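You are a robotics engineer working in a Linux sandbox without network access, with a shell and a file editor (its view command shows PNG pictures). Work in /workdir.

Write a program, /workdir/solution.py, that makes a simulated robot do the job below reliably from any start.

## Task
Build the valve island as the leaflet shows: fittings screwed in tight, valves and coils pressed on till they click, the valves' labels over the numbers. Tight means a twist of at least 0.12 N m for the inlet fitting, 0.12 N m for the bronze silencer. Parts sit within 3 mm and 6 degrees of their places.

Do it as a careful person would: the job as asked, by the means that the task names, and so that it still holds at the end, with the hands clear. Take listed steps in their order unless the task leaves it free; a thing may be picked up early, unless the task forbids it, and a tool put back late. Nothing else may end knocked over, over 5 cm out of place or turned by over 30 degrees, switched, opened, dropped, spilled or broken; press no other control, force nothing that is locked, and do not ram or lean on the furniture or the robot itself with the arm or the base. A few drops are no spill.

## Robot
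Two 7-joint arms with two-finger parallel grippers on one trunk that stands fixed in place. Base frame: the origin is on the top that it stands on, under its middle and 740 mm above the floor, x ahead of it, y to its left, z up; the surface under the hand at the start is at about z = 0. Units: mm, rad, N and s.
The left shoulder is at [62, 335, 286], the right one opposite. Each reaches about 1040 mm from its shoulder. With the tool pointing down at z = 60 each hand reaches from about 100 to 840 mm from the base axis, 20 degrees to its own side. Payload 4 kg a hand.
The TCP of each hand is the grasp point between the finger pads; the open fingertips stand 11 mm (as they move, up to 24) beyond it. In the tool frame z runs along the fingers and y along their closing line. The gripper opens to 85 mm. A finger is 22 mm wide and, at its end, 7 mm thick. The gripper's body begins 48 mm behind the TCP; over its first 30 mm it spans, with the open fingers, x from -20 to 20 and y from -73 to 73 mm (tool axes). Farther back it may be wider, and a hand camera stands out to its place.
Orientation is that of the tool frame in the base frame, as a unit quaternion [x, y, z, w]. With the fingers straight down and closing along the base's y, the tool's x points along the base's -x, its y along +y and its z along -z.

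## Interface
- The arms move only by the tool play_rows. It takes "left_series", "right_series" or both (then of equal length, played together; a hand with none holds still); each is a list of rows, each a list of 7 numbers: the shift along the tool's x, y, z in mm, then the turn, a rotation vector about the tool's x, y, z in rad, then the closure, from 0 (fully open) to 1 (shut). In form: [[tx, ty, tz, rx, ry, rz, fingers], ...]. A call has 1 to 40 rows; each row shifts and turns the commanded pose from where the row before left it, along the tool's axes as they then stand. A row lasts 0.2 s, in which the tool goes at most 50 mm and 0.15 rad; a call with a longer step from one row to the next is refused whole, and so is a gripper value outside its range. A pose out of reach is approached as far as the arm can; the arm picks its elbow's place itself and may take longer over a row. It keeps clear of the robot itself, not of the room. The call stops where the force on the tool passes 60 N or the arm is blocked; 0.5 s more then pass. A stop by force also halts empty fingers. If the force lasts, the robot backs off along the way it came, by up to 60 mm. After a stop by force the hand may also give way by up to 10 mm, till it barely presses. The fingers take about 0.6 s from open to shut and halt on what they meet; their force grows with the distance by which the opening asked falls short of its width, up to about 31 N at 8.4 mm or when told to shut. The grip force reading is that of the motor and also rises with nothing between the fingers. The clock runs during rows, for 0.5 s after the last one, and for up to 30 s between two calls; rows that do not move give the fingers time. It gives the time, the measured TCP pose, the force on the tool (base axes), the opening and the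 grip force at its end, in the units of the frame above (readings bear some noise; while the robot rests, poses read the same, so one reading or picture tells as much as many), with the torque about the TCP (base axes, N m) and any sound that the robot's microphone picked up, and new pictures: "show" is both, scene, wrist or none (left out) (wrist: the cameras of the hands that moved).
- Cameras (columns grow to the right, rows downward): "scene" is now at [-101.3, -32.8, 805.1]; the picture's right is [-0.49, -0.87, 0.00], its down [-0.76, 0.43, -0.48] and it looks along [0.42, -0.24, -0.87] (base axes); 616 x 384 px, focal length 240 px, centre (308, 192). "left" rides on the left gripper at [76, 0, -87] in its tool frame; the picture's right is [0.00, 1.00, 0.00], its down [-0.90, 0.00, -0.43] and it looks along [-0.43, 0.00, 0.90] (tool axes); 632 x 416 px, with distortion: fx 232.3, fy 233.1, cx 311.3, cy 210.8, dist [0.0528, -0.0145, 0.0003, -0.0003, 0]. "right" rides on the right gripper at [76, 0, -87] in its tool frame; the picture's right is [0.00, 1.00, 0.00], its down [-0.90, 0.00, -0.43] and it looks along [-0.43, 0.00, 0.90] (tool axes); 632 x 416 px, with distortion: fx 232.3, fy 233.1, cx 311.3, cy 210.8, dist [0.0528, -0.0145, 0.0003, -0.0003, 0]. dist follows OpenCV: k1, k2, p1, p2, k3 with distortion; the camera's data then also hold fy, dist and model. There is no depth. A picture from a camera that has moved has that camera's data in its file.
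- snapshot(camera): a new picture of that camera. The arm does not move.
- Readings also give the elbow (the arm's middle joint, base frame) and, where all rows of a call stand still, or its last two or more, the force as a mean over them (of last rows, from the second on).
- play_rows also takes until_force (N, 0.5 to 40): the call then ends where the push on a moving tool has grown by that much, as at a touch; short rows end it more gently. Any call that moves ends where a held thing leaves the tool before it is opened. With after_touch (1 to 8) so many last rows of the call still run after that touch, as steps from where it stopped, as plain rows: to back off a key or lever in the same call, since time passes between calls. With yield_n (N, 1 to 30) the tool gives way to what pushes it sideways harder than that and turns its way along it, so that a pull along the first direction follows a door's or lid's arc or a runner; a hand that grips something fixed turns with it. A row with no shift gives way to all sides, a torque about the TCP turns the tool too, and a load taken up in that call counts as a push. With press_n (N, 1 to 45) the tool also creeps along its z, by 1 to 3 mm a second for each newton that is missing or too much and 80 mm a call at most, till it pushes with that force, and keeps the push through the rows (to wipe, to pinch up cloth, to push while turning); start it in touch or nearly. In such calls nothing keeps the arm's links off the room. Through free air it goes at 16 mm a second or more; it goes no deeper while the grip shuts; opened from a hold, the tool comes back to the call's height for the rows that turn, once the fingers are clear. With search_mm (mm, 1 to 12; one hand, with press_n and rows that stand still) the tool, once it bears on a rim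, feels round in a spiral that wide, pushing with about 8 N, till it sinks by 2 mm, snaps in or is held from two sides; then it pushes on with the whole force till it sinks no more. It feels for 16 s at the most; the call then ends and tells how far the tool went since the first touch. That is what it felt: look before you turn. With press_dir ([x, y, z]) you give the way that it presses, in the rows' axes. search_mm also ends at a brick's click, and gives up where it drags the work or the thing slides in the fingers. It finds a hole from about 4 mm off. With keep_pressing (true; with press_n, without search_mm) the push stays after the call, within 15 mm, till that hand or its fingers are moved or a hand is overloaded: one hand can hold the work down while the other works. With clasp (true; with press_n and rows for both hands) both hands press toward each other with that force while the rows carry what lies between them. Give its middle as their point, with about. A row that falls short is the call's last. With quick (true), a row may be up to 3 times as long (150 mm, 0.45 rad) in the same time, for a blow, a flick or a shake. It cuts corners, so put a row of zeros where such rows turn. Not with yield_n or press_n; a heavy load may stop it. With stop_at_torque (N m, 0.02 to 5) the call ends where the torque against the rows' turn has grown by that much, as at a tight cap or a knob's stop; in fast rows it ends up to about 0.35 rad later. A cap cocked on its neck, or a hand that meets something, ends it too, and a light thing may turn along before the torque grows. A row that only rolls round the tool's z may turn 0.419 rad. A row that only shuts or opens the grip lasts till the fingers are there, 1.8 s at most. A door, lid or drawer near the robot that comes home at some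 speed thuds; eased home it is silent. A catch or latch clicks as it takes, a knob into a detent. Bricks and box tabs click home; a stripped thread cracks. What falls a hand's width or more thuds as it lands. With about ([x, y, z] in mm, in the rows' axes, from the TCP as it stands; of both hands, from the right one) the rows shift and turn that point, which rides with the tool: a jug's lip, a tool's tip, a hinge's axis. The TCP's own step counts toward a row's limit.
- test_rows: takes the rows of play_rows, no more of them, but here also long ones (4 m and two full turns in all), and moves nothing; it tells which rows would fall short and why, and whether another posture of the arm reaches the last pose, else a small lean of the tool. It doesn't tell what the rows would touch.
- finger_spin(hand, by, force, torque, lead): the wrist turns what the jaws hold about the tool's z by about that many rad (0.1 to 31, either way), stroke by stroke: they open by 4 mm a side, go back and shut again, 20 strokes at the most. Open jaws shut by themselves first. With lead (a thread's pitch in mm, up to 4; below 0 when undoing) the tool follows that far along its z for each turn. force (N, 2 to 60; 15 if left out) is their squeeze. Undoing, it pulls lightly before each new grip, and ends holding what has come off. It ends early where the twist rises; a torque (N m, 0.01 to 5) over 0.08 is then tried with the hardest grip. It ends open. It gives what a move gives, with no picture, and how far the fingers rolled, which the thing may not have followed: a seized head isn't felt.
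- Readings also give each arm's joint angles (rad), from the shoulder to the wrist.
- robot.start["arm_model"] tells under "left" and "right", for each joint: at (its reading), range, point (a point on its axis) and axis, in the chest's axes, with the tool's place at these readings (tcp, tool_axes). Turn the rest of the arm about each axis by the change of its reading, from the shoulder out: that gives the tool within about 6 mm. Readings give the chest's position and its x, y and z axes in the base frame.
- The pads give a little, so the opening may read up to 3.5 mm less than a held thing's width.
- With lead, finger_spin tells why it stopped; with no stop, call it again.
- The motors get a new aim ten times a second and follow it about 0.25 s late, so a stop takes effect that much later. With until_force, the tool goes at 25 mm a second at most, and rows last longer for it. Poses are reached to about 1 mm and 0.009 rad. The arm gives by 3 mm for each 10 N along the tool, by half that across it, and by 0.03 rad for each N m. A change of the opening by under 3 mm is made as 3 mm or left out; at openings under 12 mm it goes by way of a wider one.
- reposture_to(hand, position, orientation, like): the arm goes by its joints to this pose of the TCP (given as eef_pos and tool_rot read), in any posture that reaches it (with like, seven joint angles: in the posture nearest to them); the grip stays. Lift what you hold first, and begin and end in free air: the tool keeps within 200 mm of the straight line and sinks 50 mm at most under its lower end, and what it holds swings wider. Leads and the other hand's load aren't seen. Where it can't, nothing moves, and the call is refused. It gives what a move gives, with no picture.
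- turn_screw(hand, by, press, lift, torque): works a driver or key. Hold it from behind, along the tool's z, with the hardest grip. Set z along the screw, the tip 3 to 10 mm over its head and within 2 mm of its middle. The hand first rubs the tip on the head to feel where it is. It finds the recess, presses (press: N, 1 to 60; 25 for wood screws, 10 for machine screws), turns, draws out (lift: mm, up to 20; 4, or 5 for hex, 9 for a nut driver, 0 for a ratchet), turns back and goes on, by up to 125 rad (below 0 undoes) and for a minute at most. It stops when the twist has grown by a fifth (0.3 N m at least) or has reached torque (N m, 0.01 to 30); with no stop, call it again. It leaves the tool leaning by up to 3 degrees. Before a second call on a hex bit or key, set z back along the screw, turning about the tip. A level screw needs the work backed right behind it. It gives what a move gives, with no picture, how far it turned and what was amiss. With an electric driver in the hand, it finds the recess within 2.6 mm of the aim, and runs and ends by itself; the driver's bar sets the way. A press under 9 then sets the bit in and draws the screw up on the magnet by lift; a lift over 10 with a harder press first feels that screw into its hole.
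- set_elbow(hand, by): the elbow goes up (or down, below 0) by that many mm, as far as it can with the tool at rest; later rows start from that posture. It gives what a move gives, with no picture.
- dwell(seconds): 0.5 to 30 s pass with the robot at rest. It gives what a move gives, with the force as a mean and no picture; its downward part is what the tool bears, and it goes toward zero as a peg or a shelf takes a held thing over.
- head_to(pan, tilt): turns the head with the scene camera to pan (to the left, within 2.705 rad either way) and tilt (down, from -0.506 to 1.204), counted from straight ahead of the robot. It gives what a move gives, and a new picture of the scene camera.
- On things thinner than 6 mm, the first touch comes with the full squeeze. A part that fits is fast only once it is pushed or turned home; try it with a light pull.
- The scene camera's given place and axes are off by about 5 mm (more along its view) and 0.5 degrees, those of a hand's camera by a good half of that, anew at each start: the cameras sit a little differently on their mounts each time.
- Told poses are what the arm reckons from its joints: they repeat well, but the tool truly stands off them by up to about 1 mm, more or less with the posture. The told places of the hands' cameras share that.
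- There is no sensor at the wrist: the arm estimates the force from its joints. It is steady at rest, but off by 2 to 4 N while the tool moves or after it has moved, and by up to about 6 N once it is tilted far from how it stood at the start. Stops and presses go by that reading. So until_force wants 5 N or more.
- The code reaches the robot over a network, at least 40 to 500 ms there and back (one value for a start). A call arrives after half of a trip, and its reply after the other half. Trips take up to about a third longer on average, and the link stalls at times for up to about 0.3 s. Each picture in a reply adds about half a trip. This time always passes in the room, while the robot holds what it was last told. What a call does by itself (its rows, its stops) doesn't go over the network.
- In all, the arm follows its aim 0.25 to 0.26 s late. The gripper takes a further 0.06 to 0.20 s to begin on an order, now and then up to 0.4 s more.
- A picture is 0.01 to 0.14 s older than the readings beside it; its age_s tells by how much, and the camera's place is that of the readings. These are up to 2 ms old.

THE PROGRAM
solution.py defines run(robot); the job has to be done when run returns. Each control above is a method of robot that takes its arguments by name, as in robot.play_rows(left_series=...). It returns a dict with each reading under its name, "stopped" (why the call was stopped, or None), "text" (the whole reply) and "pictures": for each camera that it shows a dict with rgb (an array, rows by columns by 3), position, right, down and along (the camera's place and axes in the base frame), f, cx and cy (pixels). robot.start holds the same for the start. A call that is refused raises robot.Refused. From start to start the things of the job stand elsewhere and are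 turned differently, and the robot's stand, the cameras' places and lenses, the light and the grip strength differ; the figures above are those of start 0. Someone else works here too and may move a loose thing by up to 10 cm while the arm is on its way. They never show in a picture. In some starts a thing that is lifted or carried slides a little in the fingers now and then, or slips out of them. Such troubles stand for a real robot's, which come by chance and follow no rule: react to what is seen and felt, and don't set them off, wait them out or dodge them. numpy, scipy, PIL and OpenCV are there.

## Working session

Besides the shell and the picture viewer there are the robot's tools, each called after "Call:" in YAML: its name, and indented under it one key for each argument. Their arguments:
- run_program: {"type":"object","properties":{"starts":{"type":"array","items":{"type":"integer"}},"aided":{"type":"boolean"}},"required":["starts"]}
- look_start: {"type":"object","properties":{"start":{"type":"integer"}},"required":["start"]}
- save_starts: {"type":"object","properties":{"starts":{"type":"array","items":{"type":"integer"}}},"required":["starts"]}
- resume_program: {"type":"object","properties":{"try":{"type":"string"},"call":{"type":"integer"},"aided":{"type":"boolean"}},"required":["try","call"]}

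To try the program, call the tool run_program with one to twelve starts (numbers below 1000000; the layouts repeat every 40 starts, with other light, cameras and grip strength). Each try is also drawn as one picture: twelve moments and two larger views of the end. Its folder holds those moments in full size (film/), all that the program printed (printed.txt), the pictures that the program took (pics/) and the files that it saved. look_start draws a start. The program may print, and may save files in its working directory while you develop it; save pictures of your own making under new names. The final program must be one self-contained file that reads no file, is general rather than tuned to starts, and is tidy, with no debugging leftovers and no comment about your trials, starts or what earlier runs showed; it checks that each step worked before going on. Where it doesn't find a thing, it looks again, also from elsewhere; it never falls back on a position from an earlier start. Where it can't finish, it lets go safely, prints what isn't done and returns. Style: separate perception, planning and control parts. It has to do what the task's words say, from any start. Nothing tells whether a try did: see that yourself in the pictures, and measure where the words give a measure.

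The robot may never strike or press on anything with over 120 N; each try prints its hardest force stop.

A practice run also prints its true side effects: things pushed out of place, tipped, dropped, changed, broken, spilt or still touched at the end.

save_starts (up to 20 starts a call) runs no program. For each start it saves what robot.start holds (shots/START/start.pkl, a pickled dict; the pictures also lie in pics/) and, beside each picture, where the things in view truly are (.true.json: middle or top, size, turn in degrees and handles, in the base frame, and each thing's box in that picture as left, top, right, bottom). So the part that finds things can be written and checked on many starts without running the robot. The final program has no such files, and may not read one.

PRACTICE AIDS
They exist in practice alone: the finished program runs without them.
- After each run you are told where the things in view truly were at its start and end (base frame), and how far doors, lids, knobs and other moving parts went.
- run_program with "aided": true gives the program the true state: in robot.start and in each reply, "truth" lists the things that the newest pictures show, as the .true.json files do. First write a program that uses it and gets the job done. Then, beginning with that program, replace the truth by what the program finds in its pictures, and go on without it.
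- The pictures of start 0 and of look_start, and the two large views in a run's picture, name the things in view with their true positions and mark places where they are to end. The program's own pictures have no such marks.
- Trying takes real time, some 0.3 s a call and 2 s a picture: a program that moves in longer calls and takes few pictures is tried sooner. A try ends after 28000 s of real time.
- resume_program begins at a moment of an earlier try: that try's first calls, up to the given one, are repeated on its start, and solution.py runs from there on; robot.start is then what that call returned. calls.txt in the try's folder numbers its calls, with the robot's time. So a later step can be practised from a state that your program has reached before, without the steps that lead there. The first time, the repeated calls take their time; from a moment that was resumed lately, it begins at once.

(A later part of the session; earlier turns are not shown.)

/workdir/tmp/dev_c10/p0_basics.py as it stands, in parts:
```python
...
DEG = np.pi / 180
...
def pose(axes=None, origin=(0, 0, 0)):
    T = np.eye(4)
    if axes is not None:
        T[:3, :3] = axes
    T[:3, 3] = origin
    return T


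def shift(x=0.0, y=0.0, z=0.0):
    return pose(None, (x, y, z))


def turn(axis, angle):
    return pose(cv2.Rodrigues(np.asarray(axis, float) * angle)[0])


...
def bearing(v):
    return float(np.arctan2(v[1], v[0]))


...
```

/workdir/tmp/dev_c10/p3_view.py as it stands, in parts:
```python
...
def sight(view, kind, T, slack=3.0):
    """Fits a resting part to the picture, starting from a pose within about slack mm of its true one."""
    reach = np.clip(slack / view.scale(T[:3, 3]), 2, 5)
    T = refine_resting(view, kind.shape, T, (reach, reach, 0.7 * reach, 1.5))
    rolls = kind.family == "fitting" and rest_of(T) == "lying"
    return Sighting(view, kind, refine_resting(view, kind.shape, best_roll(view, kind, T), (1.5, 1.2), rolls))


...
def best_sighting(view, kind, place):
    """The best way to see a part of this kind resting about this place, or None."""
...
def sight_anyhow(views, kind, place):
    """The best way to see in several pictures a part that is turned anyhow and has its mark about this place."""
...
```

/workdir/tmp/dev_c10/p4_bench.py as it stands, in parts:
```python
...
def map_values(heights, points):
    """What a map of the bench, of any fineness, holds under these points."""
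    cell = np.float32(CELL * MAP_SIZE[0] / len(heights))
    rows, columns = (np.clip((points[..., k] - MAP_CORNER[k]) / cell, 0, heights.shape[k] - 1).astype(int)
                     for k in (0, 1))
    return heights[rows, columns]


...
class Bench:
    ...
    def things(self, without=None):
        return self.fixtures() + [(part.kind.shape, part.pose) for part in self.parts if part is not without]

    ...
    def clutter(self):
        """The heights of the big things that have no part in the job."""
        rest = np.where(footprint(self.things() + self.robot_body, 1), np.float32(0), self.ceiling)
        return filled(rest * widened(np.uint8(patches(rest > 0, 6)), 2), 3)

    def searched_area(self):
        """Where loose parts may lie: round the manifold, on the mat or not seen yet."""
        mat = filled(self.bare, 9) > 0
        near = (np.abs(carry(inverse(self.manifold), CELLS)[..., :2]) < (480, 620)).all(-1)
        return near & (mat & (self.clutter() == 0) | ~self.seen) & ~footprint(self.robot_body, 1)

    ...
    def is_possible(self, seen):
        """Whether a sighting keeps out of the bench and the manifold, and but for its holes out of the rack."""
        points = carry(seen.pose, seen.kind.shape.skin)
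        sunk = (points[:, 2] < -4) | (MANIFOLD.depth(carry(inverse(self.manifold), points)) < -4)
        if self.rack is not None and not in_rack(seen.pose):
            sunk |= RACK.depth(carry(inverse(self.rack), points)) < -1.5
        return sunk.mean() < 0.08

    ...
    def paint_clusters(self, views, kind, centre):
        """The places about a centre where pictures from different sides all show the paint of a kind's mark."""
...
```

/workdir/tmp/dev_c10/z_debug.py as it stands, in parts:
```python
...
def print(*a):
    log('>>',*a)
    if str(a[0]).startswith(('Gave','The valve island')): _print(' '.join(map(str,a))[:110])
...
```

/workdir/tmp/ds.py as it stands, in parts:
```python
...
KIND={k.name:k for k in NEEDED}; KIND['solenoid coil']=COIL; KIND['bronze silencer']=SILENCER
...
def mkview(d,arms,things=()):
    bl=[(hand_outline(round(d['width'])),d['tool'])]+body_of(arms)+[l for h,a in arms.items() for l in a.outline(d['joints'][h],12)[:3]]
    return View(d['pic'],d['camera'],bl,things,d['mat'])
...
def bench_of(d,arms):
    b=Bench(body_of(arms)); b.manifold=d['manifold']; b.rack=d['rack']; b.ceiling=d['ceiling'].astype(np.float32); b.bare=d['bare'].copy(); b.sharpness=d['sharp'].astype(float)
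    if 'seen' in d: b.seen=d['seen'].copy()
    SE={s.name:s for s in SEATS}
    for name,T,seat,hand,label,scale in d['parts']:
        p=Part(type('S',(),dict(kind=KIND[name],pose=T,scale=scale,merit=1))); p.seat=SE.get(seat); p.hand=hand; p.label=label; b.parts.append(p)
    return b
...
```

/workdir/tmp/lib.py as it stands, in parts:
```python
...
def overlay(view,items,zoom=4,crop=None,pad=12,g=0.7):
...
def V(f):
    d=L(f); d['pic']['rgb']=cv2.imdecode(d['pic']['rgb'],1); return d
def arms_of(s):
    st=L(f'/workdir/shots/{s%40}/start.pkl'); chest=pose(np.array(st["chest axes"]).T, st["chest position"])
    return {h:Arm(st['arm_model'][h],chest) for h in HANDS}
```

```bash
cd /workdir; grep -n "found\|SURVEY\|SEARCH\|>>\|forget\|FALLEN\|HEMMED" runs/033_start164/log.txt | cut -c1-260 | head -50; grep -n " view " runs/033_start164/log.txt | awk '{print $2,$4,$5,$6,$7,$8}' | head -60 | tr '\n' ';'; echo; for d in runs/033*; do echo $d $(grep -c Setback $d/log.txt) $(grep Setback $d/log.txt | cut -c13-70 | sort | uniq -c | tr '\n' ';'); done
```

```text
11:    found [('coil', 'u', [138.0, -89.0], 0.53), ('coil', 'u', [143.0, 95.0], 0.48), ('coil', 'u', [414.0, 113.0], 0.43), ('coil', 'u', [329.0, 84.0], 0.43), ('blue valve', 'l', [365.0, 224.0], 0.4)] doubted []
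14:    found [('coil', 'u', [258.0, -34.0], 0.59), ('silencer', 'l', [286.0, -114.0], 0.47), ('coil', 'u', [229.0, -256.0], 0.46), ('coil', 'u', [556.0, -100.0], 0.44)] doubted []
17:    found [('white valve', 'l', [84.0, 218.0], 0.57)] doubted []
21:    found [('orange valve', 'l', [497.0, 435.0], 0.48)] doubted []
24:    found [('green valve', 'l', [268.0, 547.0], 0.63), ('yellow valve', 'l', [222.0, 395.0], 0.53)] doubted []
29:    found [('coil', 'u', [290.0, -300.0], 0.51)] doubted []
32:    found [('coil', 'u', [30.0, -164.0], 0.49)] doubted []
35:    found [('inlet fitting', 'l', [-32.0, 89.0], 0.46)] doubted []
48:SURVEY missing ['silencer', 'red valve'] rack True t 119.7
92:  REFUSED left reposture_to was refused: it found no way there; nothing moved [599.6, -219.6, 324.7] [0.87, 0.6, -0.01, 1.42, 0.91, 0.27, -0.52] [381.0, -100.0, 429.0] [0.38, 0.18, -0.06, 1.86, 1.83, -1.01, -1.29]
93:  REFUSED left reposture_to was refused: it found no way there; nothing moved [599.6, -219.6, 324.7] [0.87, 0.6, -0.01, 1.42, 0.91, 0.27, -0.52] [551.0, -191.0, 430.0] [0.61, 0.39, -0.06, 1.64, 1.4, -0.37, -0.93]
96:  REFUSED left reposture_to was refused: it found no way there; nothing moved [530.6, -106.0, 487.7] [0.85, 0.14, 0.03, 1.71, 0.89, 0.22, -0.77] [381.0, -100.0, 429.0] [0.38, 0.18, -0.06, 1.86, 1.83, -1.01, -1.29]
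97:  REFUSED left reposture_to was refused: it found no way there; nothing moved [530.6, -106.0, 487.7] [0.85, 0.14, 0.03, 1.71, 0.89, 0.22, -0.77] [501.0, -140.0, 504.0] [0.59, 0.16, -0.05, 1.79, 1.37, -0.39, -1.04]
98:  REFUSED left reposture_to was refused: it found no way there; nothing moved [530.6, -106.0, 487.7] [0.85, 0.14, 0.03, 1.71, 0.89, 0.22, -0.77] [381.0, -100.0, 339.0] [0.41, 0.31, -0.03, 2.03, 1.63, -0.96, -0.93]
150:>> The inlet fitting is fitted.
166:  REFUSED left reposture_to was refused: it found no way there; nothing moved [561.8, -202.8, 209.3] [0.92, 0.69, -0.0, 1.49, 0.9, 0.34, -0.23] [381.0, -156.0, 339.0] [0.55, 0.36, -0.03, 1.94, 1.56, -0.87, -0.97]
170:>> Setback: the left hand fell short: stopped in row 10 (left hand): the held thing left the tool; the commanded pose is now the measured one
171:    forget silencer [ 380.6 -175.    88.7]
175:    found [('silencer', 'l', [311.0, -282.0], 0.39), ('coil', 'u', [289.0, -299.0], 0.23)] doubted []
176:SEARCH silencer
182:    found [('silencer', 'l', [272.0, 99.0], 0.4)] doubted []
192:>> Setback: the left hand fell short: stopped in row 4 (left hand): the held thing left the tool; the commanded pose is now the measured one
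193:    forget silencer [278.   98.3  68. ]
197:SEARCH silencer
201:    found [('silencer', 'l', [276.0, 113.0], 0.44)] doubted []
206:>> Setback: the silencer wants another grasp
288:>> The silencer 1 is fitted.
307:>> Setback: the silencer has left the fingers
308:    forget silencer [ 381.4 -119.4   56.5]
312:    found [('silencer', 'l', [347.0, -63.0], 0.3), ('silencer', 'u', [381.0, -118.0], 0.25)] doubted []
313:SEARCH silencer
319:    forget silencer [346.9 -63.5  11.3]
346:>> The silencer 2 is fitted.
347:SEARCH red valve
366:    FALLEN red valve [215.7  85.7  45. ] []
371:    FALLEN red valve [215.9 255.7  45. ] []
376:    FALLEN red valve [ 381.  -118.1    4. ] []
556:SEARCH red valve
573:    FALLEN red valve [215.7  85.7  45. ] []
578:    FALLEN red valve [215.9 255.7  45. ] []
585:    FALLEN red valve [ 381.  -118.1    4. ] []
770:>> Gave up: no red valve was found
776:>> Not done: red valve at station 1, white valve at station 2, blue valve at station 3, yellow valve at station 4, green valve at station 5, orange valve at station 6, rear coil at station 1, front coil at station 1, rear coil at station 2, rear coil at st
12 r [159.6 207.6 269.1] cpu;14 r [323.3 -18. 298. ];16 r [ 47. 145.6 297.3];19 r [296.8 318. 200. ];21 r [205.1 373. 307. ];25 r [ 374.5 -282.6 296.9];27 r [183.3 -66.2 252.3] cpu;29 r [102.9 173.7 252.1] cpu;36 l [-49.3 639.5 203. ];38 l [-175.1 496.3 203.1] cpu;41 r [-172.4 -492. 199.8] cpu;50 r [-124.9 110.1 172.1] cpu;60 r [ 208. -111.9 199.2];66 r [207.6 -57.6 171.3] cpu;76 l [ 207.3 -298.9 137.7];87 l [375.8 -49.8 205.1] cpu;93 l [376.6 9.3 166.4] cpu;104 r [ 455. -115.6 189.5];111 r [213.3 387.5 207.6] cpu;126 r [277.2 265.7 207.8] cpu;136 l [ 236.6 -262.8 119.6];147 l [375.4 -60.6 226.5] cpu;153 l [431.2 -27.4 301.9] cpu;157 l [396.7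 116.5 157.6] cpu;164 l [392.9 111.2 205. ];168 l [390.1 33.8 302.3] cpu;171 l [394.7 137.1 163.8] cpu;173 l [407.3 144.8 212.5] cpu;176 l [396.3 142.9 157. ];182 l [ 321.9 -118. 160.;188 l [ 339.7 -110.6 155.8];199 r [220.7 -36.6 175.4] cpu;206 r [ 447.4 -228.4 111.;214 r [ 480.4 -265.4 91.2];219 r [444.1 -79.6 189.6] cpu;225 r [275.4 92.1 207.3] cpu;241 r [250.8 -48. 208.4] cpu;246 r [ 321.8 -183.7 176.;253 r [ 448.7 -229.4 123.7];259 r [ 465.8 -260.1 116.3];264 r [443.5 -79.3 189.7] cpu;270 r [188.6 101.4 207.1] cpu;285 r [248.8 -21.9 207.4] cpu;289 r [ 367.9 -164. 296.9];291 r [ 378.3 -214.6 297.3];294 r [368. 106. 297.4] cpu;298 r [ 377.9 -264. 297.;300 r [ 406.8 -102.4 296.9];302 r [246.4 36.8 255.5] cpu;304 r [323.6 150.6 222.7] cpu;306 r [242.8 307. 255.1] cpu;308 r [326.7 195. 222.8] cpu;310 r [ 383.7 -176.1 214.2];312 r [ 507. -115. 181.9];320 l [538.8 627.9 303. ];325 l [-70.8 708.5 303.1] cpu;329 l [ 611.5 -287.4 313.;333 l [496.7 669.9 302.5] cpu;338 l [341.7 160.4 257.1] cpu;340 l [410.4 302.4 303.2] cpu;
runs/033_start125 5 1 the left arm did not reach its posture: stopped (left hand; 2 the left hand fell short: stopped in row 4 (left hand): th; 2 the right hand fell short: stopped in row 4 (right hand): ;
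runs/033_start127 7 1 the green valve wants another grasp; 1 the red valve did not click; 3 the right arm did not reach its posture: stopped (right ha; 2 the right hand fell short: stopped in row 4 (right hand): ;
runs/033_start161 3 1 the fingers missed the yellow valve; 1 the right hand fell short: stopped in row 4 (right hand): ; 1 the right hand fell short: stopped in row 6 (right hand): ;
runs/033_start164 4 1 the left hand fell short: stopped in row 10 (left hand): t; 1 the left hand fell short: stopped in row 4 (left hand): th; 1 the silencer has left the fingers; 1 the silencer wants another grasp;
runs/033_start165 10 1 the coil wants another grasp; 2 the left arm did not reach its posture: stopped (left hand; 1 the left hand fell short: stopped in row 1 (left hand): th; 1 the left hand fell short: stopped in row 4 (left hand): th; 1 the left hand fell short: stopped in row 7 (left hand): th; 2 the right hand fell short: stopped in row 4 (right hand): ; 1 the white valve is not where it was; 1 the white valve wants another grasp;
runs/033_start166 0
runs/033_start167 2 2 the orange valve wants another grasp;
runs/033_start174 5 1 the coil wants another grasp; 1 the inlet fitting did not get down to its place; 1 the left arm did not reach its posture: stopped (left hand; 1 the right hand fell short: stopped in row 4 (right hand): ; 1 the silencer wants another grasp;
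runs/033_start176 0
runs/033_start196 3 1 the inlet fitting wants another grasp; 1 the silencer is not where it was; 1 the white valve wants another grasp;
runs/033_start199 5 3 the right arm did not reach its posture: stopped (right ha; 1 the right hand fell short: stopped in row 4 (right hand): ; 1 the white valve wants another grasp;
runs/033_start79 5 1 the left arm did not reach its posture: stopped (left hand; 1 the right arm did not reach its posture: stopped (right ha; 1 the right hand fell short: stopped in row 1 (right hand): ; 2 the right hand fell short: stopped in row 4 (right hand): ;
```

```bash
cd /workdir && grep -n -i "force on\|60 N\|passed" runs/033_start174/log.txt | cut -c1-260; cat tmp/k3.py
```

```text
99:  84 221 play r [215.  112.5  66.7] w 22.7 F [-0.3, -0.1, 0.6] {'until_force': 7} stopped in row 7 (right hand): the force on the tool changed by as much as was asked; the commanded pose now lies on the row's lin
100:  85 222 play r [215.  112.4  66.6] w 22.7 F [-0.6, -0.2, 0.8] {'until_force': 7} stopped in row 3 (right hand): the force on the tool changed by as much as was asked; the commanded pose now lies on the row's lin
103:  87 240 play r [215.3 111.9  87.3] w 0.0 F [-2.3, 0.9, 7.8] stopped in row 4 (right hand): the force on the tool passed its limit at 60 N (the readings are from after the stop); the commande
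235:  195 619 play l [ 240.  -173.    61.9] w 22.4 F [0.2, -1.9, 0.8] {'until_force': 7} stopped in row 7 (left hand): the force on the tool changed by as much as was asked; the commanded pose now lies on the row's line
236:  196 620 play l [ 239.9 -172.9   61.9] w 22.4 F [0.8, -2.8, 0.0] {'until_force': 7} stopped in row 2 (left hand): the force on the tool changed by as much as was asked; the commanded pose now lies on the row's line
296:PUT silencer [ 379.5 -262.1    4. ] z[0.0, 0.0, 1.0] x-60 tool [ 386.8 -275.    37.7] z[-0.35, 0.61, -0.71] x-60 None
299:  244 836 play r [ 387.2 -275.4   46. ] w 22.4 F [1.0, -2.6, -0.1] {'until_force': 7} stopped in row 7 (right hand): the force on the tool changed by as much as was asked; the commanded pose now lies on the row's lin
300:  245 838 play r [ 387.1 -275.2   46.1] w 22.4 F [1.8, -1.4, -0.2] {'until_force': 7} stopped in row 3 (right hand): the force on the tool changed by as much as was asked; the commanded pose now lies on the row's lin
326:  268 903 play l [ 190.9 -172.4   63. ] w 22.7 F [-0.6, 0.2, -0.1] {'until_force': 7} stopped in row 6 (left hand): the force on the tool changed by as much as was asked; the commanded pose now lies on the row's line
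327:  269 904 play l [ 190.5 -172.1   61.9] w 22.7 F [0.3, -2.0, 1.1] {'until_force': 7} stopped in row 3 (left hand): the force on the tool changed by as much as was asked; the commanded pose now lies on the row's line
359:  295 1066 play l [303.5 220.7  29.1] w 25.9 F [1.2, -0.7, -0.2] {'until_force': 7} stopped in row 5 (left hand): the force on the tool changed by as much as was asked; the commanded pose now lies on the row's line
384:  317 1100 play l [270.8 227.3  46.6] w 8.8 F [-4.5, -1.7, 2.6] {'until_force': 7} stopped in row 3 (left hand): the force on the tool changed by as much as was asked; the commanded pose now lies on the row's line
404:  334 1130 play l [219.4  64.3  74.7] w 20.0 F [0.5, -0.3, 0.0] {'until_force': 7} stopped in row 6 (left hand): the force on the tool changed by as much as was asked; the commanded pose now lies on the row's line
405:  335 1131 play l [219.3  64.5  73.5] w 20.0 F [0.2, 0.6, -3.4] {'until_force': 7} stopped in row 2 (left hand): the force on the tool changed by as much as was asked; the commanded pose now lies on the row's line
429:  355 1162 play l [256.2 243.8  29.8] w 25.9 F [0.3, -0.8, -1.0] {'until_force': 7} stopped in row 5 (left hand): the force on the tool changed by as much as was asked; the commanded pose now lies on the row's line
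430:  356 1164 play l [256.3 243.3  29.8] w 25.9 F [0.3, -0.3, -1.1] {'until_force': 7} stopped in row 1 (left hand): the force on the tool changed by as much as was asked; the commanded pose now lies on the row's line
454:  376 1198 play l [332.7 -56.6  49.5] w 8.8 F [-4.5, -2.1, 4.1] {'until_force': 7} stopped in row 4 (left hand): the force on the tool changed by as much as was asked; the commanded pose now lies on the row's line
474:  393 1229 play l [213.7  26.2  75.3] w 20.0 F [-0.6, 0.7, 0.6] {'until_force': 7} stopped in row 6 (left hand): the force on the tool changed by as much as was asked; the commanded pose now lies on the row's line
475:  394 1230 play l [213.7  26.3  75.3] w 20.0 F [0.0, 0.0, 1.4] {'until_force': 7} stopped in row 2 (left hand): the force on the tool changed by as much as was asked; the commanded pose now lies on the row's line
527:  440 1308 play l [209.5 -11.4  80.7] w 20.0 F [0.1, -1.3, 1.4] {'until_force': 7} stopped in row 6 (left hand): the force on the tool changed by as much as was asked; the commanded pose now lies on the row's line
528:  441 1309 play l [209.5 -11.3  80.5] w 20.0 F [-1.0, -0.7, 1.0] {'until_force': 7} stopped in row 3 (left hand): the force on the tool changed by as much as was asked; the commanded pose now lies on the row's line
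550:PUT yellow valve [335. -25.   0.] z[0.0, 0.0, 1.0] x150 tool [321.5   4.7  51.3] z[-0.41, -0.71, -0.57] x60 None
574:  480 1388 play l [215.7 -49.3  76.1] w 20.0 F [-1.4, 1.0, 1.7] {'until_force': 7} stopped in row 6 (left hand): the force on the tool changed by as much as was asked; the commanded pose now lies on the row's line
575:  481 1389 play l [216.  -49.1  75.3] w 20.0 F [-0.2, 0.2, 1.5] {'until_force': 7} stopped in row 3 (left hand): the force on the tool changed by as much as was asked; the commanded pose now lies on the row's line
624:  524 1482 play r [214.1 -85.5  75.9] w 20.0 F [-0.8, -1.6, 2.0] {'until_force': 7} stopped in row 6 (right hand): the force on the tool changed by as much as was asked; the commanded pose now lies on the row's lin
625:  525 1483 play r [214.1 -85.3  75.2] w 20.0 F [-0.9, -1.0, 2.2] {'until_force': 7} stopped in row 2 (right hand): the force on the tool changed by as much as was asked; the commanded pose now lies on the row's lin
650:  546 1522 play r [334.  127.   29.2] w 25.9 F [0.3, -2.3, 0.6] {'until_force': 7} stopped in row 5 (right hand): the force on the tool changed by as much as was asked; the commanded pose now lies on the row's lin
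701:  591 1609 play l [ 219.2 -124.6   74.8] w 20.0 F [-0.7, -1.8, -0.2] {'until_force': 7} stopped in row 6 (left hand): the force on the tool changed by as much as was asked; the commanded pose now lies on the row's line
702:  592 1611 play l [ 219.2 -124.3   74.6] w 20.0 F [0.4, -0.8, 0.2] {'until_force': 7} stopped in row 3 (left hand): the force on the tool changed by as much as was asked; the commanded pose now lies on the row's line
766:  644 1683 play l [240.8  65.2  88.3] w 21.6 F [0.3, -1.0, 1.5] {'until_force': 7} stopped in row 10 (left hand): the force on the tool changed by as much as was asked; the commanded pose now lies on the row's lin
767:  645 1684 play l [240.8  65.3  88.3] w 21.6 F [0.3, -0.1, 1.5] {'until_force': 7} stopped in row 1 (left hand): the force on the tool changed by as much as was asked; the commanded pose now lies on the row's line
819:  690 1763 play r [187.6  65.1  88.4] w 21.1 F [-0.3, -1.2, -0.4] {'until_force': 7} stopped in row 10 (right hand): the force on the tool changed by as much as was asked; the commanded pose now lies on the row's li
820:  691 1764 play r [187.6  65.1  88.4] w 21.1 F [-0.5, -1.4, 0.0] {'until_force': 7} stopped in row 1 (right hand): the force on the tool changed by as much as was asked; the commanded pose now lies on the row's lin
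850:  717 1816 play l [241.2  27.   87.9] w 21.6 F [0.7, -0.1, 0.2] {'until_force': 7} stopped in row 10 (left hand): the force on the tool changed by as much as was asked; the commanded pose now lies on the row's lin
873:  736 1845 play l [241.1 -11.7  88.7] w 22.1 F [-0.2, 0.3, 2.4] {'until_force': 7} stopped in row 10 (left hand): the force on the tool changed by as much as was asked; the commanded pose now lies on the row's lin
896:  755 1878 play l [188.1 -10.3  88. ] w 21.1 F [-1.7, -0.5, 2.2] {'until_force': 7} stopped in row 10 (left hand): the force on the tool changed by as much as was asked; the commanded pose now lies on the row's lin
897:  756 1879 play l [188.  -10.3  88. ] w 21.1 F [-1.0, -0.5, 0.9] {'until_force': 7} stopped in row 1 (left hand): the force on the tool changed by as much as was asked; the commanded pose now lies on the row's line
919:  774 1907 play l [245.6 -43.4  88.7] w 22.1 F [-0.3, -0.6, 1.2] {'until_force': 7} stopped in row 10 (left hand): the force on the tool changed by as much as was asked; the commanded pose now lies on the row's lin
942:  793 1940 play l [247.3 -77.3  88.4] w 22.1 F [2.3, 0.5, 1.3] {'until_force': 7} stopped in row 10 (left hand): the force on the tool changed by as much as was asked; the commanded pose now lies on the row's lin
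972:  819 1993 play r [ 244.3 -119.8   89. ] w 21.6 F [1.0, -0.6, 0.4] {'until_force': 7} stopped in row 10 (right hand): the force on the tool changed by as much as was asked; the commanded pose now lies on the row's li
973:  820 1994 play r [ 244.3 -119.8   89. ] w 21.6 F [0.9, -0.9, 0.3] {'until_force': 7} stopped in row 1 (right hand): the force on the tool changed by as much as was asked; the commanded pose now lies on the row's lin
1018:  858 2058 play r [ 193.8 -121.5   88.9] w 21.6 F [0.5, -1.3, 1.6] {'until_force': 7} stopped in row 10 (right hand): the force on the tool changed by as much as was asked; the commanded pose now lies on the row's li
1019:  859 2059 play r [ 193.8 -121.5   88.9] w 21.6 F [0.5, -1.0, 1.7] {'until_force': 7} stopped in row 1 (right hand): the force on the tool changed by as much as was asked; the commanded pose now lies on the row's lin
import sys; sys.path.insert(0,'tmp')
from ds import *
run=sys.argv[1]; arms=arms_of(int(run.split('start')[1]))
ims=[]
for n in sys.argv[2:]:
    d=V(f'{run}/v{int(n):04d}.pkl'); b=bench_of(d,arms); v=mkview(d,arms,b.things())
    print(n,[(t['name'][:8],t['centre'],t['yaw'],t.get('tilt')) for t in d['truth'] or [] if t['centre'][2]<35 or 'leaf' in t['name']])
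    print('   B',[(p.kind.name,rest_of(p.pose),p.middle.round().tolist()) for p in b.loose()])
    ims.append(overlay(v,[(p.kind.shape,p.pose) for p in b.loose()],zoom=1.2,crop=(0,0,632,416)))
while len(ims)%2: ims.append(ims[0]*0)
cv2.imwrite('tmp/o.png',np.vstack([np.hstack(ims[k:k+2]) for k in range(0,len(ims),2)]))
```

```bash
cd /workdir && export OMP_NUM_THREADS=1; sed -n 92,125p runs/033_start174/log.txt | cut -c1-220; cat > tmp/m1.py <<'E'
import sys; sys.path.insert(0,'tmp')
from ds import *
run='runs/033_start164'; arms=arms_of(164); ims=[]; kind=KIND['red valve']
T0=shift(273,244,0)@turn(Z,-88*DEG)
for n in (12,16,19,21,29,304,306,308,338,340):
    d=V(f'{run}/v{n:04d}.pkl'); b=bench_of(d,arms); v=mkview(d,arms,b.things())
    s=sight(v,kind,T0)
    print(n,'scale %.2f share %.2f paint %.2f edge %.2f free %.2f spill %.2f merit %.2f'%(s.scale,s.share,s.paint,s.edge,s.free,s.spill,s.merit),s.convincing,b.is_possible(s),s.pose[:3,3],round(bearing(s.pose[:3,0])/DEG), 'area',map_values(b.searched_area(),T0[:3,3]),'clutter',map_values(b.clutter(),T0[:3,3]))
    if n in(12,19,304,308): ims.append(overlay(v,[(kind.shape,s.pose)],zoom=1.2,crop=(0,0,632,416)))
cv2.imwrite('tmp/o.png',np.vstack([np.hstack(ims[k:k+2]) for k in range(0,len(ims),2)]))
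E
python3 tmp/m1.py
```

```text
  80 215 play r [215.3 113.1 121.3] w 22.7 F [0.6, -1.5, 0.3]
  81 view r [179.2 178.5 208.8] cpu 45
    in hand [0.7 0.  2.6] tip -0 paint 0.70 edge 0.52 share 1.00
    place off [-0.4 -0.1  0. ]
PUT inlet fitting [214.6 113.1  22. ] z[0.0, 0.0, 1.0] x120 tool [215.1 112.3  59.2] z[-0.0, 0.0, -1.0] x120 inlet fitting
  82 218 play r [215.  112.2 112. ] w 22.7 F [-0.5, -0.5, 1.0]
  83 219 play r [215.1 112.1  80.5] w 22.7 F [-0.7, -0.2, -0.8]
  84 221 play r [215.  112.5  66.7] w 22.7 F [-0.3, -0.1, 0.6] {'until_force': 7} stopped in row 7 (right hand): the force on the tool changed by as much as was asked; the commanded pose now lies on the row's lin
  85 222 play r [215.  112.4  66.6] w 22.7 F [-0.6, -0.2, 0.8] {'until_force': 7} stopped in row 3 (right hand): the force on the tool changed by as much as was asked; the commanded pose now lies on the row's lin
  86 239 play r [215.2 112.5  66.1] w 22.7 F [0.6, -1.0, 8.0] {'press_n': 10, 'search_mm': 4} {'the right tool went since the first touch': [0.1, 0.0, -0.7]}
>> Setback: the inlet fitting did not get down to its place
  87 240 play r [215.3 111.9  87.3] w 0.0 F [-2.3, 0.9, 7.8] stopped in row 4 (right hand): the force on the tool passed its limit at 60 N (the readings are from after the stop); the commande
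    forget inlet fitting [215.4 112.   69.3]
  88 242 play r [215.2 111.5  87.3] w 16.0 F [-0.5, -0.9, 0.2]
  89 243 play r [216.6 109.2 132.6] w 16.0 F [-0.2, -0.9, -0.7]
  90 view r [182.1 175.2 220.2] cpu 47
SEARCH inlet fitting
  92 247 repo r [284.8  29.7 212.3] w 16.0 F [-0.1, -0.9, -0.8]
  93 248 play r [285.   30.4 211.5] w 85.1 F [-0.3, -0.7, 0.0]
  94 view r [286.6 104.8 299.2] cpu 49
  95 251 play r [285.   30.2 372. ] w 85.1 F [-0.4, 0.2, -1.0]
  96 255 repo r [ 402.6 -374.3  363.9] w 85.1 F [0.1, -1.2, -1.1]
  97 259 repo r [ 135.8 -580.9  341.9] w 85.1 F [0.1, 0.3, 0.1]
  98 view r [ 172.3 -645.8  429.6] cpu 50
  99 264 repo r [ 369.2 -267.5  211.3] w 85.1 F [0.4, -1.2, 0.5]
  100 view r [ 433.4 -305.9  298.7] cpu 50
    found [('coil', 'u', [289.0, -206.0], 0.46)] doubted [('coil', [278.0, -226.0])]
  101 267 play r [ 369.  -267.5  372.4] w 85.1 F [-0.5, -0.9, -1.2]
  102 272 repo r [ 235.5 -596.3  365.7] w 85.1 F [-0.1, -0.3, 0.6]
  103 279 repo r [-128.1 -601.2  359.8] w 85.1 F [-0.5, -1.0, 0.2]
  104 282 repo l [ 53.1 505.2 269.4] w 30.4 F [-0.4, 0.6, -0.5]
  105 284 play l [ 53.  505.4 269.4] w 85.1 F [0.0, 0.3, -0.3]
  106 view l [-20.4 504.  353.1] cpu 53
  107 289 repo l [489.8 434.3 395.7] w 85.1 F [-0.3, 0.2, -0.5]
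12 scale 1.18 share 0.69 paint 0.90 edge 0.63 free 0.78 spill 0.00 merit 0.45 True True [273.24 245.26   0.  ] -90 area False clutter 0.0
16 scale 1.58 share 0.24 paint 0.95 edge 0.58 free 0.94 spill 0.00 merit 0.51 False True [271.7  244.35   0.  ] -87 area False clutter 0.0
19 scale 0.83 share 0.00 paint 0.00 edge 0.00 free 0.75 spill 0.00 merit 0.00 False True [273. 244.   0.] -88 area False clutter 0.0
21 scale 1.38 share 0.81 paint 0.94 edge 0.49 free 0.89 spill 0.00 merit 0.41 True True [273.29 243.46   0.  ] -88 area False clutter 0.0
29 scale 1.27 share 0.00 paint 0.00 edge 0.00 free 0.75 spill 0.00 merit 0.00 False True [273. 244.   0.] -88 area False clutter 0.0
304 scale 0.98 share 0.04 paint 0.89 edge 0.69 free 0.59 spill 0.00 merit 0.42 False True [273.33 245.05   0.  ] -88 area False clutter 0.0
306 scale 1.04 share 1.00 paint 0.97 edge 0.55 free 0.85 spill 0.00 merit 0.47 True True [273.2  243.32   0.  ] -88 area False clutter 0.0
308 scale 0.91 share 1.00 paint 0.91 edge 0.49 free 0.75 spill 0.00 merit 0.35 True True [272.99 243.65   0.  ] -88 area False clutter 0.0
338 scale 1.11 share 1.00 paint 0.91 edge 0.52 free 0.88 spill 0.00 merit 0.40 True True [272.75 243.7    0.  ] -88 area False clutter 0.0
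340 scale 1.37 share 1.00 paint 0.89 edge 0.59 free 0.86 spill 0.00 merit 0.43 True True [272.4  243.93   0.  ] -88 area False clutter 0.0
```

View /workdir/tmp/o.png

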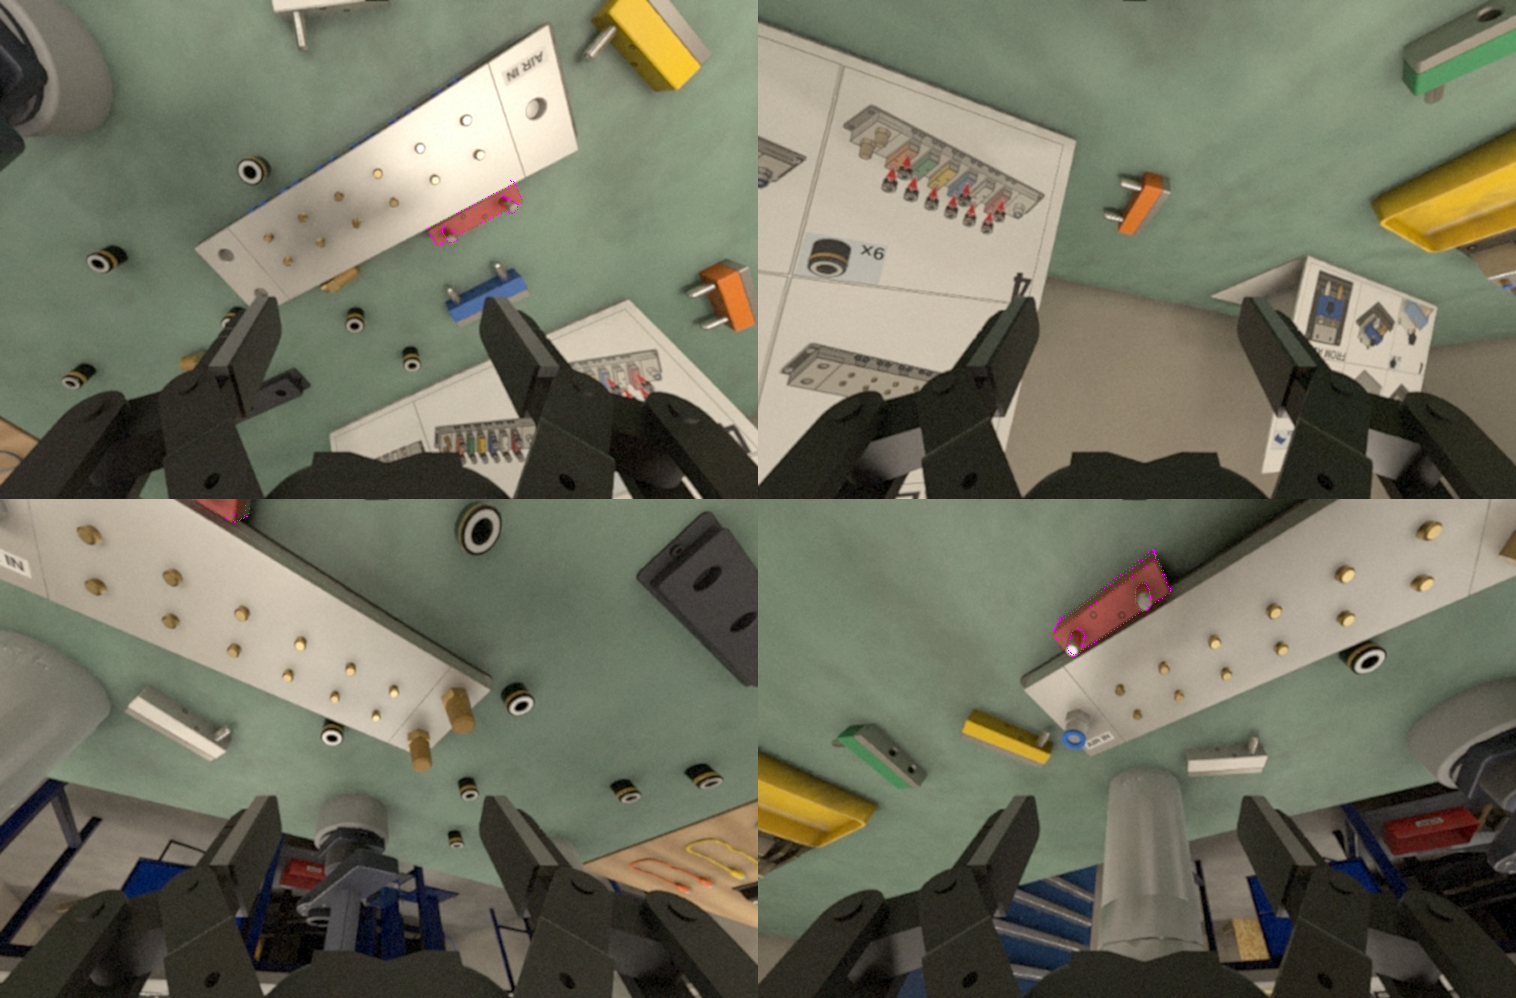

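```bash
cd /workdir && export OMP_NUM_THREADS=1; cat > tmp/m2.py <<'E'
import sys; sys.path.insert(0,'tmp')
from ds import *
run='runs/033_start164'; arms=arms_of(164); kind=KIND['red valve']
ds=[V(f'{run}/v{n:04d}.pkl') for n in (306,308)]; b=bench_of(ds[1],arms); vs=[mkview(d,arms,b.things()) for d in ds]
pl=b.paint_clusters(vs,kind,np.array([215.9,255.7,45])); print(pl)
for p in pl:
    s=sight_anyhow(vs,kind,p); print(s.pose.round(2),s.merit,s.paint,s.edge,s.share,s.credible,b.is_possible(s))
    for v in vs:
        s=best_sighting(v,kind,p); print(s and (s.pose[:3,3],s.merit))
E
python3 tmp/m2.py; python3 tmp/k3.py runs/033_start174 81 90 94 100 | cut -c1-1500; grep -n "inlet" runs/033_start174/log.txt | cut -c1-200; grep -n "^.\{0,3\}8[5-8]" runs/033_start174/calls.txt | cut -c1-400
```

```text
[array([273.17, 242.89,  26.6 ]), array([275.38, 289.71,  14.41])]
[[ -0.05  -0.98   0.18 269.25]
 [  0.98  -0.08  -0.19 245.97]
 [  0.2    0.16   0.97   1.2 ]
 [  0.     0.     0.     1.  ]] 0.15300683773299992 0.9096996247846297 0.323223325297984 1.0 True True
(array([273.49, 242.93,   0.  ]), np.float64(0.4969506243206947))
(array([273.04, 243.17,   0.  ]), np.float64(0.3748715915876178))
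[[  0.11   0.97   0.22 267.14]
 [ -0.52   0.24  -0.82 299.01]
 [ -0.85  -0.02   0.53  10.14]
 [  0.     0.     0.     1.  ]] 0.07392812816160377 0.6491884733333488 0.229340467047613 1.0 False False
(array([238.71, 266.21,  10.  ]), np.float64(0.07266558283777289))
(array([271.55, 273.47,   0.  ]), np.float64(0.07588871449391245))
81 [('white va', [60.0, 154.0, 10.0], 135.0, 90), ('blue val', [464.0, 400.0, 10.0], -173.0, 90), ('yellow v', [369.0, 58.0, 10.0], 147.0, 90), ('green va', [384.0, 245.0, 10.0], 85.0, 90), ('orange v', [351.0, 357.0, 10.0], 42.0, 90), ('solenoid', [44.0, -96.0, 11.0], 110.0, 0), ('solenoid', [320.0, -249.0, 11.0], -129.0, 0), ('solenoid', [270.0, -341.0, 11.0], 40.0, 0), ('solenoid', [525.0, -397.0, 11.0], -135.0, 0), ('solenoid', [290.0, -443.0, 11.0], -107.0, 0), ('solenoid', [238.0, -386.0, 11.0], 32.0, 0), ('solenoid', [77.0, 35.0, 11.0], 110.0, 0), ('solenoid', [290.0, -208.0, 11.0], 64.0, 0), ('bronze s', [349.0, -177.0, 11.0], -16.0, 97), ('valve is', [565.0, -27.0, 133.0], -93.0, 0)]
   B [('coil', 'upright', [273.0, -164.0, 11.0]), ('white valve', 'lying', [57.0, 152.0, 10.0]), ('coil', 'upright', [77.0, 36.0, 11.0]), ('silencer', 'lying', [409.0, -35.0, 11.0]), ('silencer', 'lying', [348.0, -175.0, 11.0]), ('yellow valve', 'lying', [368.0, 59.0, 10.0]), ('red valve', 'lying', [242.0, 314.0, 10.0]), ('green valve', 'lying', [386.0, 245.0, 10.0]), ('orange valve', 'lying', [350.0, 357.0, 10.0]), ('blue valve', 'lying', [465.0, 400.0, 10.0]), ('coil', 'upright', [524.0, -396.0, 11.0]), ('coil', 'upright', [320.0, -249.0, 11.0]), ('coil', 'upright', [269.0, -341.0, 11.0]), ('coil', 'upright', [238.0, -386.0, 11.0]), ('coil', 'upright', [289.0, -443.0, 11.0]), ('coil', 'upright', [43.0, -95.0, 11.0]), ('coil', 'upright', [278.0, -226.0, 11.0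])]
90 [('white va', [60.0, 154.0, 10.0], 135.0, 90), ('blue val', [464.0, 400.0, 10.0], -173.0, 90), ('yellow v', [369.0, 58.0, 10.0], 147.0, 90), ('green va', [384.0, 245.0, 10.0], 85.0, 90), ('orange v', [351.0, 357.0, 10.0], 42.0, 90), ('solenoid', [44.0, -96.0, 11.0], 110.0, 0), ('solenoid', [320.0, -249.0, 11.0], -129.0, 0), ('solenoid', [270.0, -341.0, 11.0], 40.0, 0), ('solenoid', [525.0, -397.0, 11.0], -135.0, 0), ('solenoid', [290.0, -443.0, 11.0], -107.0, 0), ('solenoid', [238.0, -386.0, 11.0], 32.0, 0), ('solenoid', [77.0, 35.0, 11.0], 110.0, 0), ('solenoid', [290.0, -208.0, 11.0], 64.0, 0), ('bronze s', [349.0, -177.0, 11.0], -16.0, 97), ('valve is', [565.0, -27.0, 133.0], -93.0, 0)]
   B [('coil', 'upright', [273.0, -164.0, 11.0]), ('white valve', 'lying', [59.0, 155.0, 10.0]), ('coil', 'upright', [76.0, 35.0, 11.0]), ('silencer', 'lying', [409.0, -35.0, 11.0]), ('silencer', 'lying', [348.0, -175.0, 11.0]), ('yellow valve', 'lying', [368.0, 59.0, 10.0]), ('red valve', 'lying', [242.0, 314.0, 10.0]), ('green valve', 'lying', [386.0, 245.0, 10.0]), ('orange valve', 'lying', [350.0, 357.0, 10.0]), ('blue valve', 'lying', [465.0, 400.0, 10.0]), ('coil', 'upright', [524.0, -396.0, 11.0]), ('coil', 'upright', [320.0, -249.0, 11.0]), ('coil', 'upright', [269.0, -341.0, 11.0]), ('coil', 'upright', [238.0, -386.0, 11.0]), ('coil', 'upright', [289.0, -443.0, 11.0]), ('coil', 'upright', [43.0, -95.0, 11.0]), ('coil', 'upright', [278.0, -226.0, 11.0])]
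94 [('red valv', [243.0, 315.0, 10.0], 69.0, 90), ('white va', [60.0, 154.0, 10.0], 135.0, 90), ('blue val', [464.0, 400.0, 10.0], -173.0, 90), ('yellow v', [369.0, 58.0, 10.0], 147.0, 90), ('green va', [384.0, 245.0, 10.0], 85.0, 90), ('orange v', [351.0, 357.0, 10.0], 42.0, 90), ('solenoid', [44.0, -96.0, 11.0], 110.0, 0), ('solenoid', [320.0, -249.0, 11.0], -129.0, 0), ('solenoid', [270.0, -341.0, 11.0], 40.0, 0), ('solenoid', [273.0, -165.0, 11.0], -70.0, 0), ('solenoid', [525.0, -397.0, 11.0], -135.0, 0), ('solenoid', [290.0, -443.0, 11.0], -107.0, 0), ('solenoid', [238.0, -386.0, 11.0], 32.0, 0), ('solenoid', [77.0, 35.0, 11.0], 110.0, 0), ('solenoid', [290.0, -208.0, 11.0], 64.0, 0)]
   B [('coil', 'upright', [273.0, -164.0, 11.0]), ('white valve', 'lying', [59.0, 155.0, 10.0]), ('coil', 'upright', [76.0, 35.0, 11.0]), ('silencer', 'lying', [409.0, -35.0, 11.0]), ('silencer', 'lying', [348.0, -175.0, 11.0]), ('yellow valve', 'lying', [368.0, 59.0, 10.0]), ('red valve', 'lying', [242.0, 314.0, 10.0]), ('green valve', 'lying', [386.0, 245.0, 10.0]), ('orange valve', 'lying', [350.0, 357.0, 10.0]), ('blue valve', 'lying', [465.0, 400.0, 10.0]), ('coil', 'upright', [524.0, -396.0, 11.0]), ('coil', 'upright', [320.0, -249.0, 11.0]), ('coil', 'upright', [269.0, -341.0, 11.0]), ('coil', 'upright', [238.0, -386.0, 11.0]), ('coil', 'upright', [289.0, -443.0, 11.0]), ('coil', 'upright', [43.0, -95.0, 11.0]), ('coil', 'upright', [278.0, -226.0, 11.0])]
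100 [('red valv', [243.0, 315.0, 10.0], 69.0, 90), ('white va', [60.0, 154.0, 10.0], 135.0, 90), ('blue val', [464.0, 400.0, 10.0], -173.0, 90), ('yellow v', [369.0, 58.0, 10.0], 147.0, 90), ('green va', [384.0, 245.0, 10.0], 85.0, 90), ('orange v', [351.0, 357.0, 10.0], 42.0, 90), ('solenoid', [44.0, -96.0, 11.0], 110.0, 0), ('solenoid', [320.0, -249.0, 11.0], -129.0, 0), ('solenoid', [270.0, -341.0, 11.0], 40.0, 0), ('solenoid', [273.0, -165.0, 11.0], -70.0, 0), ('solenoid', [525.0, -397.0, 11.0], -135.0, 0), ('solenoid', [290.0, -443.0, 11.0], -107.0, 0), ('solenoid', [238.0, -386.0, 11.0], 32.0, 0), ('solenoid', [77.0, 35.0, 11.0], 110.0, 0), ('solenoid', [290.0, -208.0, 11.0], 64.0, 0)]
   B [('coil', 'upright', [273.0, -164.0, 11.0]), ('white valve', 'lying', [59.0, 155.0, 10.0]), ('coil', 'upright', [76.0, 35.0, 11.0]), ('silencer', 'lying', [408.0, -34.0, 11.0]), ('silencer', 'lying', [348.0, -175.0, 11.0]), ('yellow valve', 'lying', [369.0, 59.0, 10.0]), ('red valve', 'lying', [242.0, 314.0, 10.0]), ('green valve', 'lying', [386.0, 245.0, 10.0]), ('orange valve', 'lying', [350.0, 357.0, 10.0]), ('blue valve', 'lying', [465.0, 400.0, 10.0]), ('coil', 'upright', [524.0, -396.0, 11.0]), ('coil', 'upright', [320.0, -249.0, 11.0]), ('coil', 'upright', [269.0, -341.0, 11.0]), ('coil', 'upright', [238.0, -386.0, 11.0]), ('coil', 'upright', [289.0, -443.0, 11.0]), ('coil', 'upright', [43.0, -95.0, 11.0]), ('coil', 'upright', [278.0, -226.0, 11.0])]
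16:    found [('coil', 'u', [525.0, -397.0], 0.58), ('coil', 'u', [320.0, -248.0], 0.57), ('coil', 'u', [243.0, -282.0], 0.56), ('coil', 'u', [269.0, -340.0], 0.53), ('coil', 'u', [238.0, -385.0], 0.5
22:TAKE inlet fitting [ 197.5 -270.9   11.5] z[-0.89, 0.45, 0.0] x-117 right tool [ 191.2 -267.7   28.6] z[-0.51, 0.26, -0.82] x-27 w 23 16 -> lying [305.  195.   11.5] label inf cpu 27
38:PUT inlet fitting [305.  195.   11.5] z[0.0, 1.0, 0.0] x-90 tool [304.9 201.9  28.1] z[0.0, 0.57, -0.82] x-90 None
46:TAKE inlet fitting [305.4 196.6  11.5] z[0.05, 1.0, 0.0] x-3 left tool [306.9 226.3  29.1] z[-0.02, -0.42, -0.91] x87 w 23 16 -> upright [ 379.  -317.5    4. ] label inf cpu 36
67:PUT inlet fitting [ 379.4 -318.     4. ] z[0.0, 0.0, 1.0] x150 tool [ 364.7 -309.5   33.9] z[0.78, -0.45, -0.42] x-30 None
74:TAKE inlet fitting [ 380.4 -318.7    4. ] z[0.0, 0.0, 1.0] x-174 right tool [ 380.4 -318.7   39.2] z[0.0, 0.0, -1.0] x0 w 23 16 -> seat [215.  113.2  22. ] label inf cpu 43
96:PUT inlet fitting [214.6 113.1  22. ] z[0.0, 0.0, 1.0] x120 tool [215.1 112.3  59.2] z[-0.0, 0.0, -1.0] x120 inlet fitting
102:>> Setback: the inlet fitting did not get down to its place
104:    forget inlet fitting [215.4 112.   69.3]
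108:SEARCH inlet fitting
143:    FALLEN inlet fitting [ 214.5 -114.8   45. ] []
148:    FALLEN inlet fitting [214.9  55.2  45. ] [('[214.7 112.8  30. ] z[0.0, 0.0, 1.0] x53', 0.28)]
149:SEARCH inlet fitting
150:TAKE inlet fitting [214.7 112.8  30. ] z[0.0, 0.0, 1.0] x53 right tool [214.7 112.8  65.2] z[0.0, 0.0, -1.0] x30 w 23 16 -> seat [215.  113.2  22. ] label inf cpu 78
169:TWIST before -0.21 0.2 roll 0.417 [('inlet ', -84.0)] None
173:TWIST after 0.07 41.2 roll 0.279 [('inlet ', -88.0)] None
177:>> The inlet fitting is fitted.
24:24 85.9 s play_rows
85:85 221.9 s play_rows
86:86 239.2 s play_rows
87:87 240.5 s play_rows
88:88 242.0 s play_rows
185:185 600.9 s reposture_to
186:186 601.0 s snapshot
187:187 603.6 s play_rows
188:188 606.7 s play_rows
285:285 1050.2 s play_rows
286:286 1050.3 s snapshot
287:287 1051.7 s play_rows
288:288 1054.9 s play_rows
385:385 1213.5 s play_rows
386:386 1216.5 s play_rows
387:387 1217.6 s play_rows
388:388 1219.0 s play_rows
485:485 1396.5 s play_rows
486:486 1397.9 s play_rows
487:487 1398.0 s snapshot
488:488 1398.5 s snapshot
585:585 1598.5 s play_rows
586:586 1601.8 s reposture_to
587:587 1603.8 s play_rows
588:588 1603.9 s snapshot
685:685 1756.0 s reposture_to
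686:686 1757.0 s play_rows
687:687 1757.2 s snapshot
688:688 1759.2 s play_rows
785:785 1922.0 s play_rows
786:786 1925.2 s play_rows
787:787 1926.3 s play_rows
788:788 1927.7 s play_rows
850:850 2043.0 s play_rows
851:851 2046.3 s play_rows
852:852 2047.5 s play_rows
853:853 2048.9 s play_rows
854:854 2050.5 s reposture_to
855:855 2050.6 s snapshot
856:856 2053.7 s play_rows
857:857 2054.7 s play_rows
858:858 2057.5 s play_rows
859:859 2058.6 s play_rows
860:860 2060.4 s play_rows
861:861 2062.2 s play_rows
862:862 2063.2 s play_rows
863:863 2064.4 s play_rows
864:864 2064.5 s snapshot
865:865 2066.6 s play_rows
866:866 2070.3 s reposture_to
867:867 2073.5 s reposture_to
```

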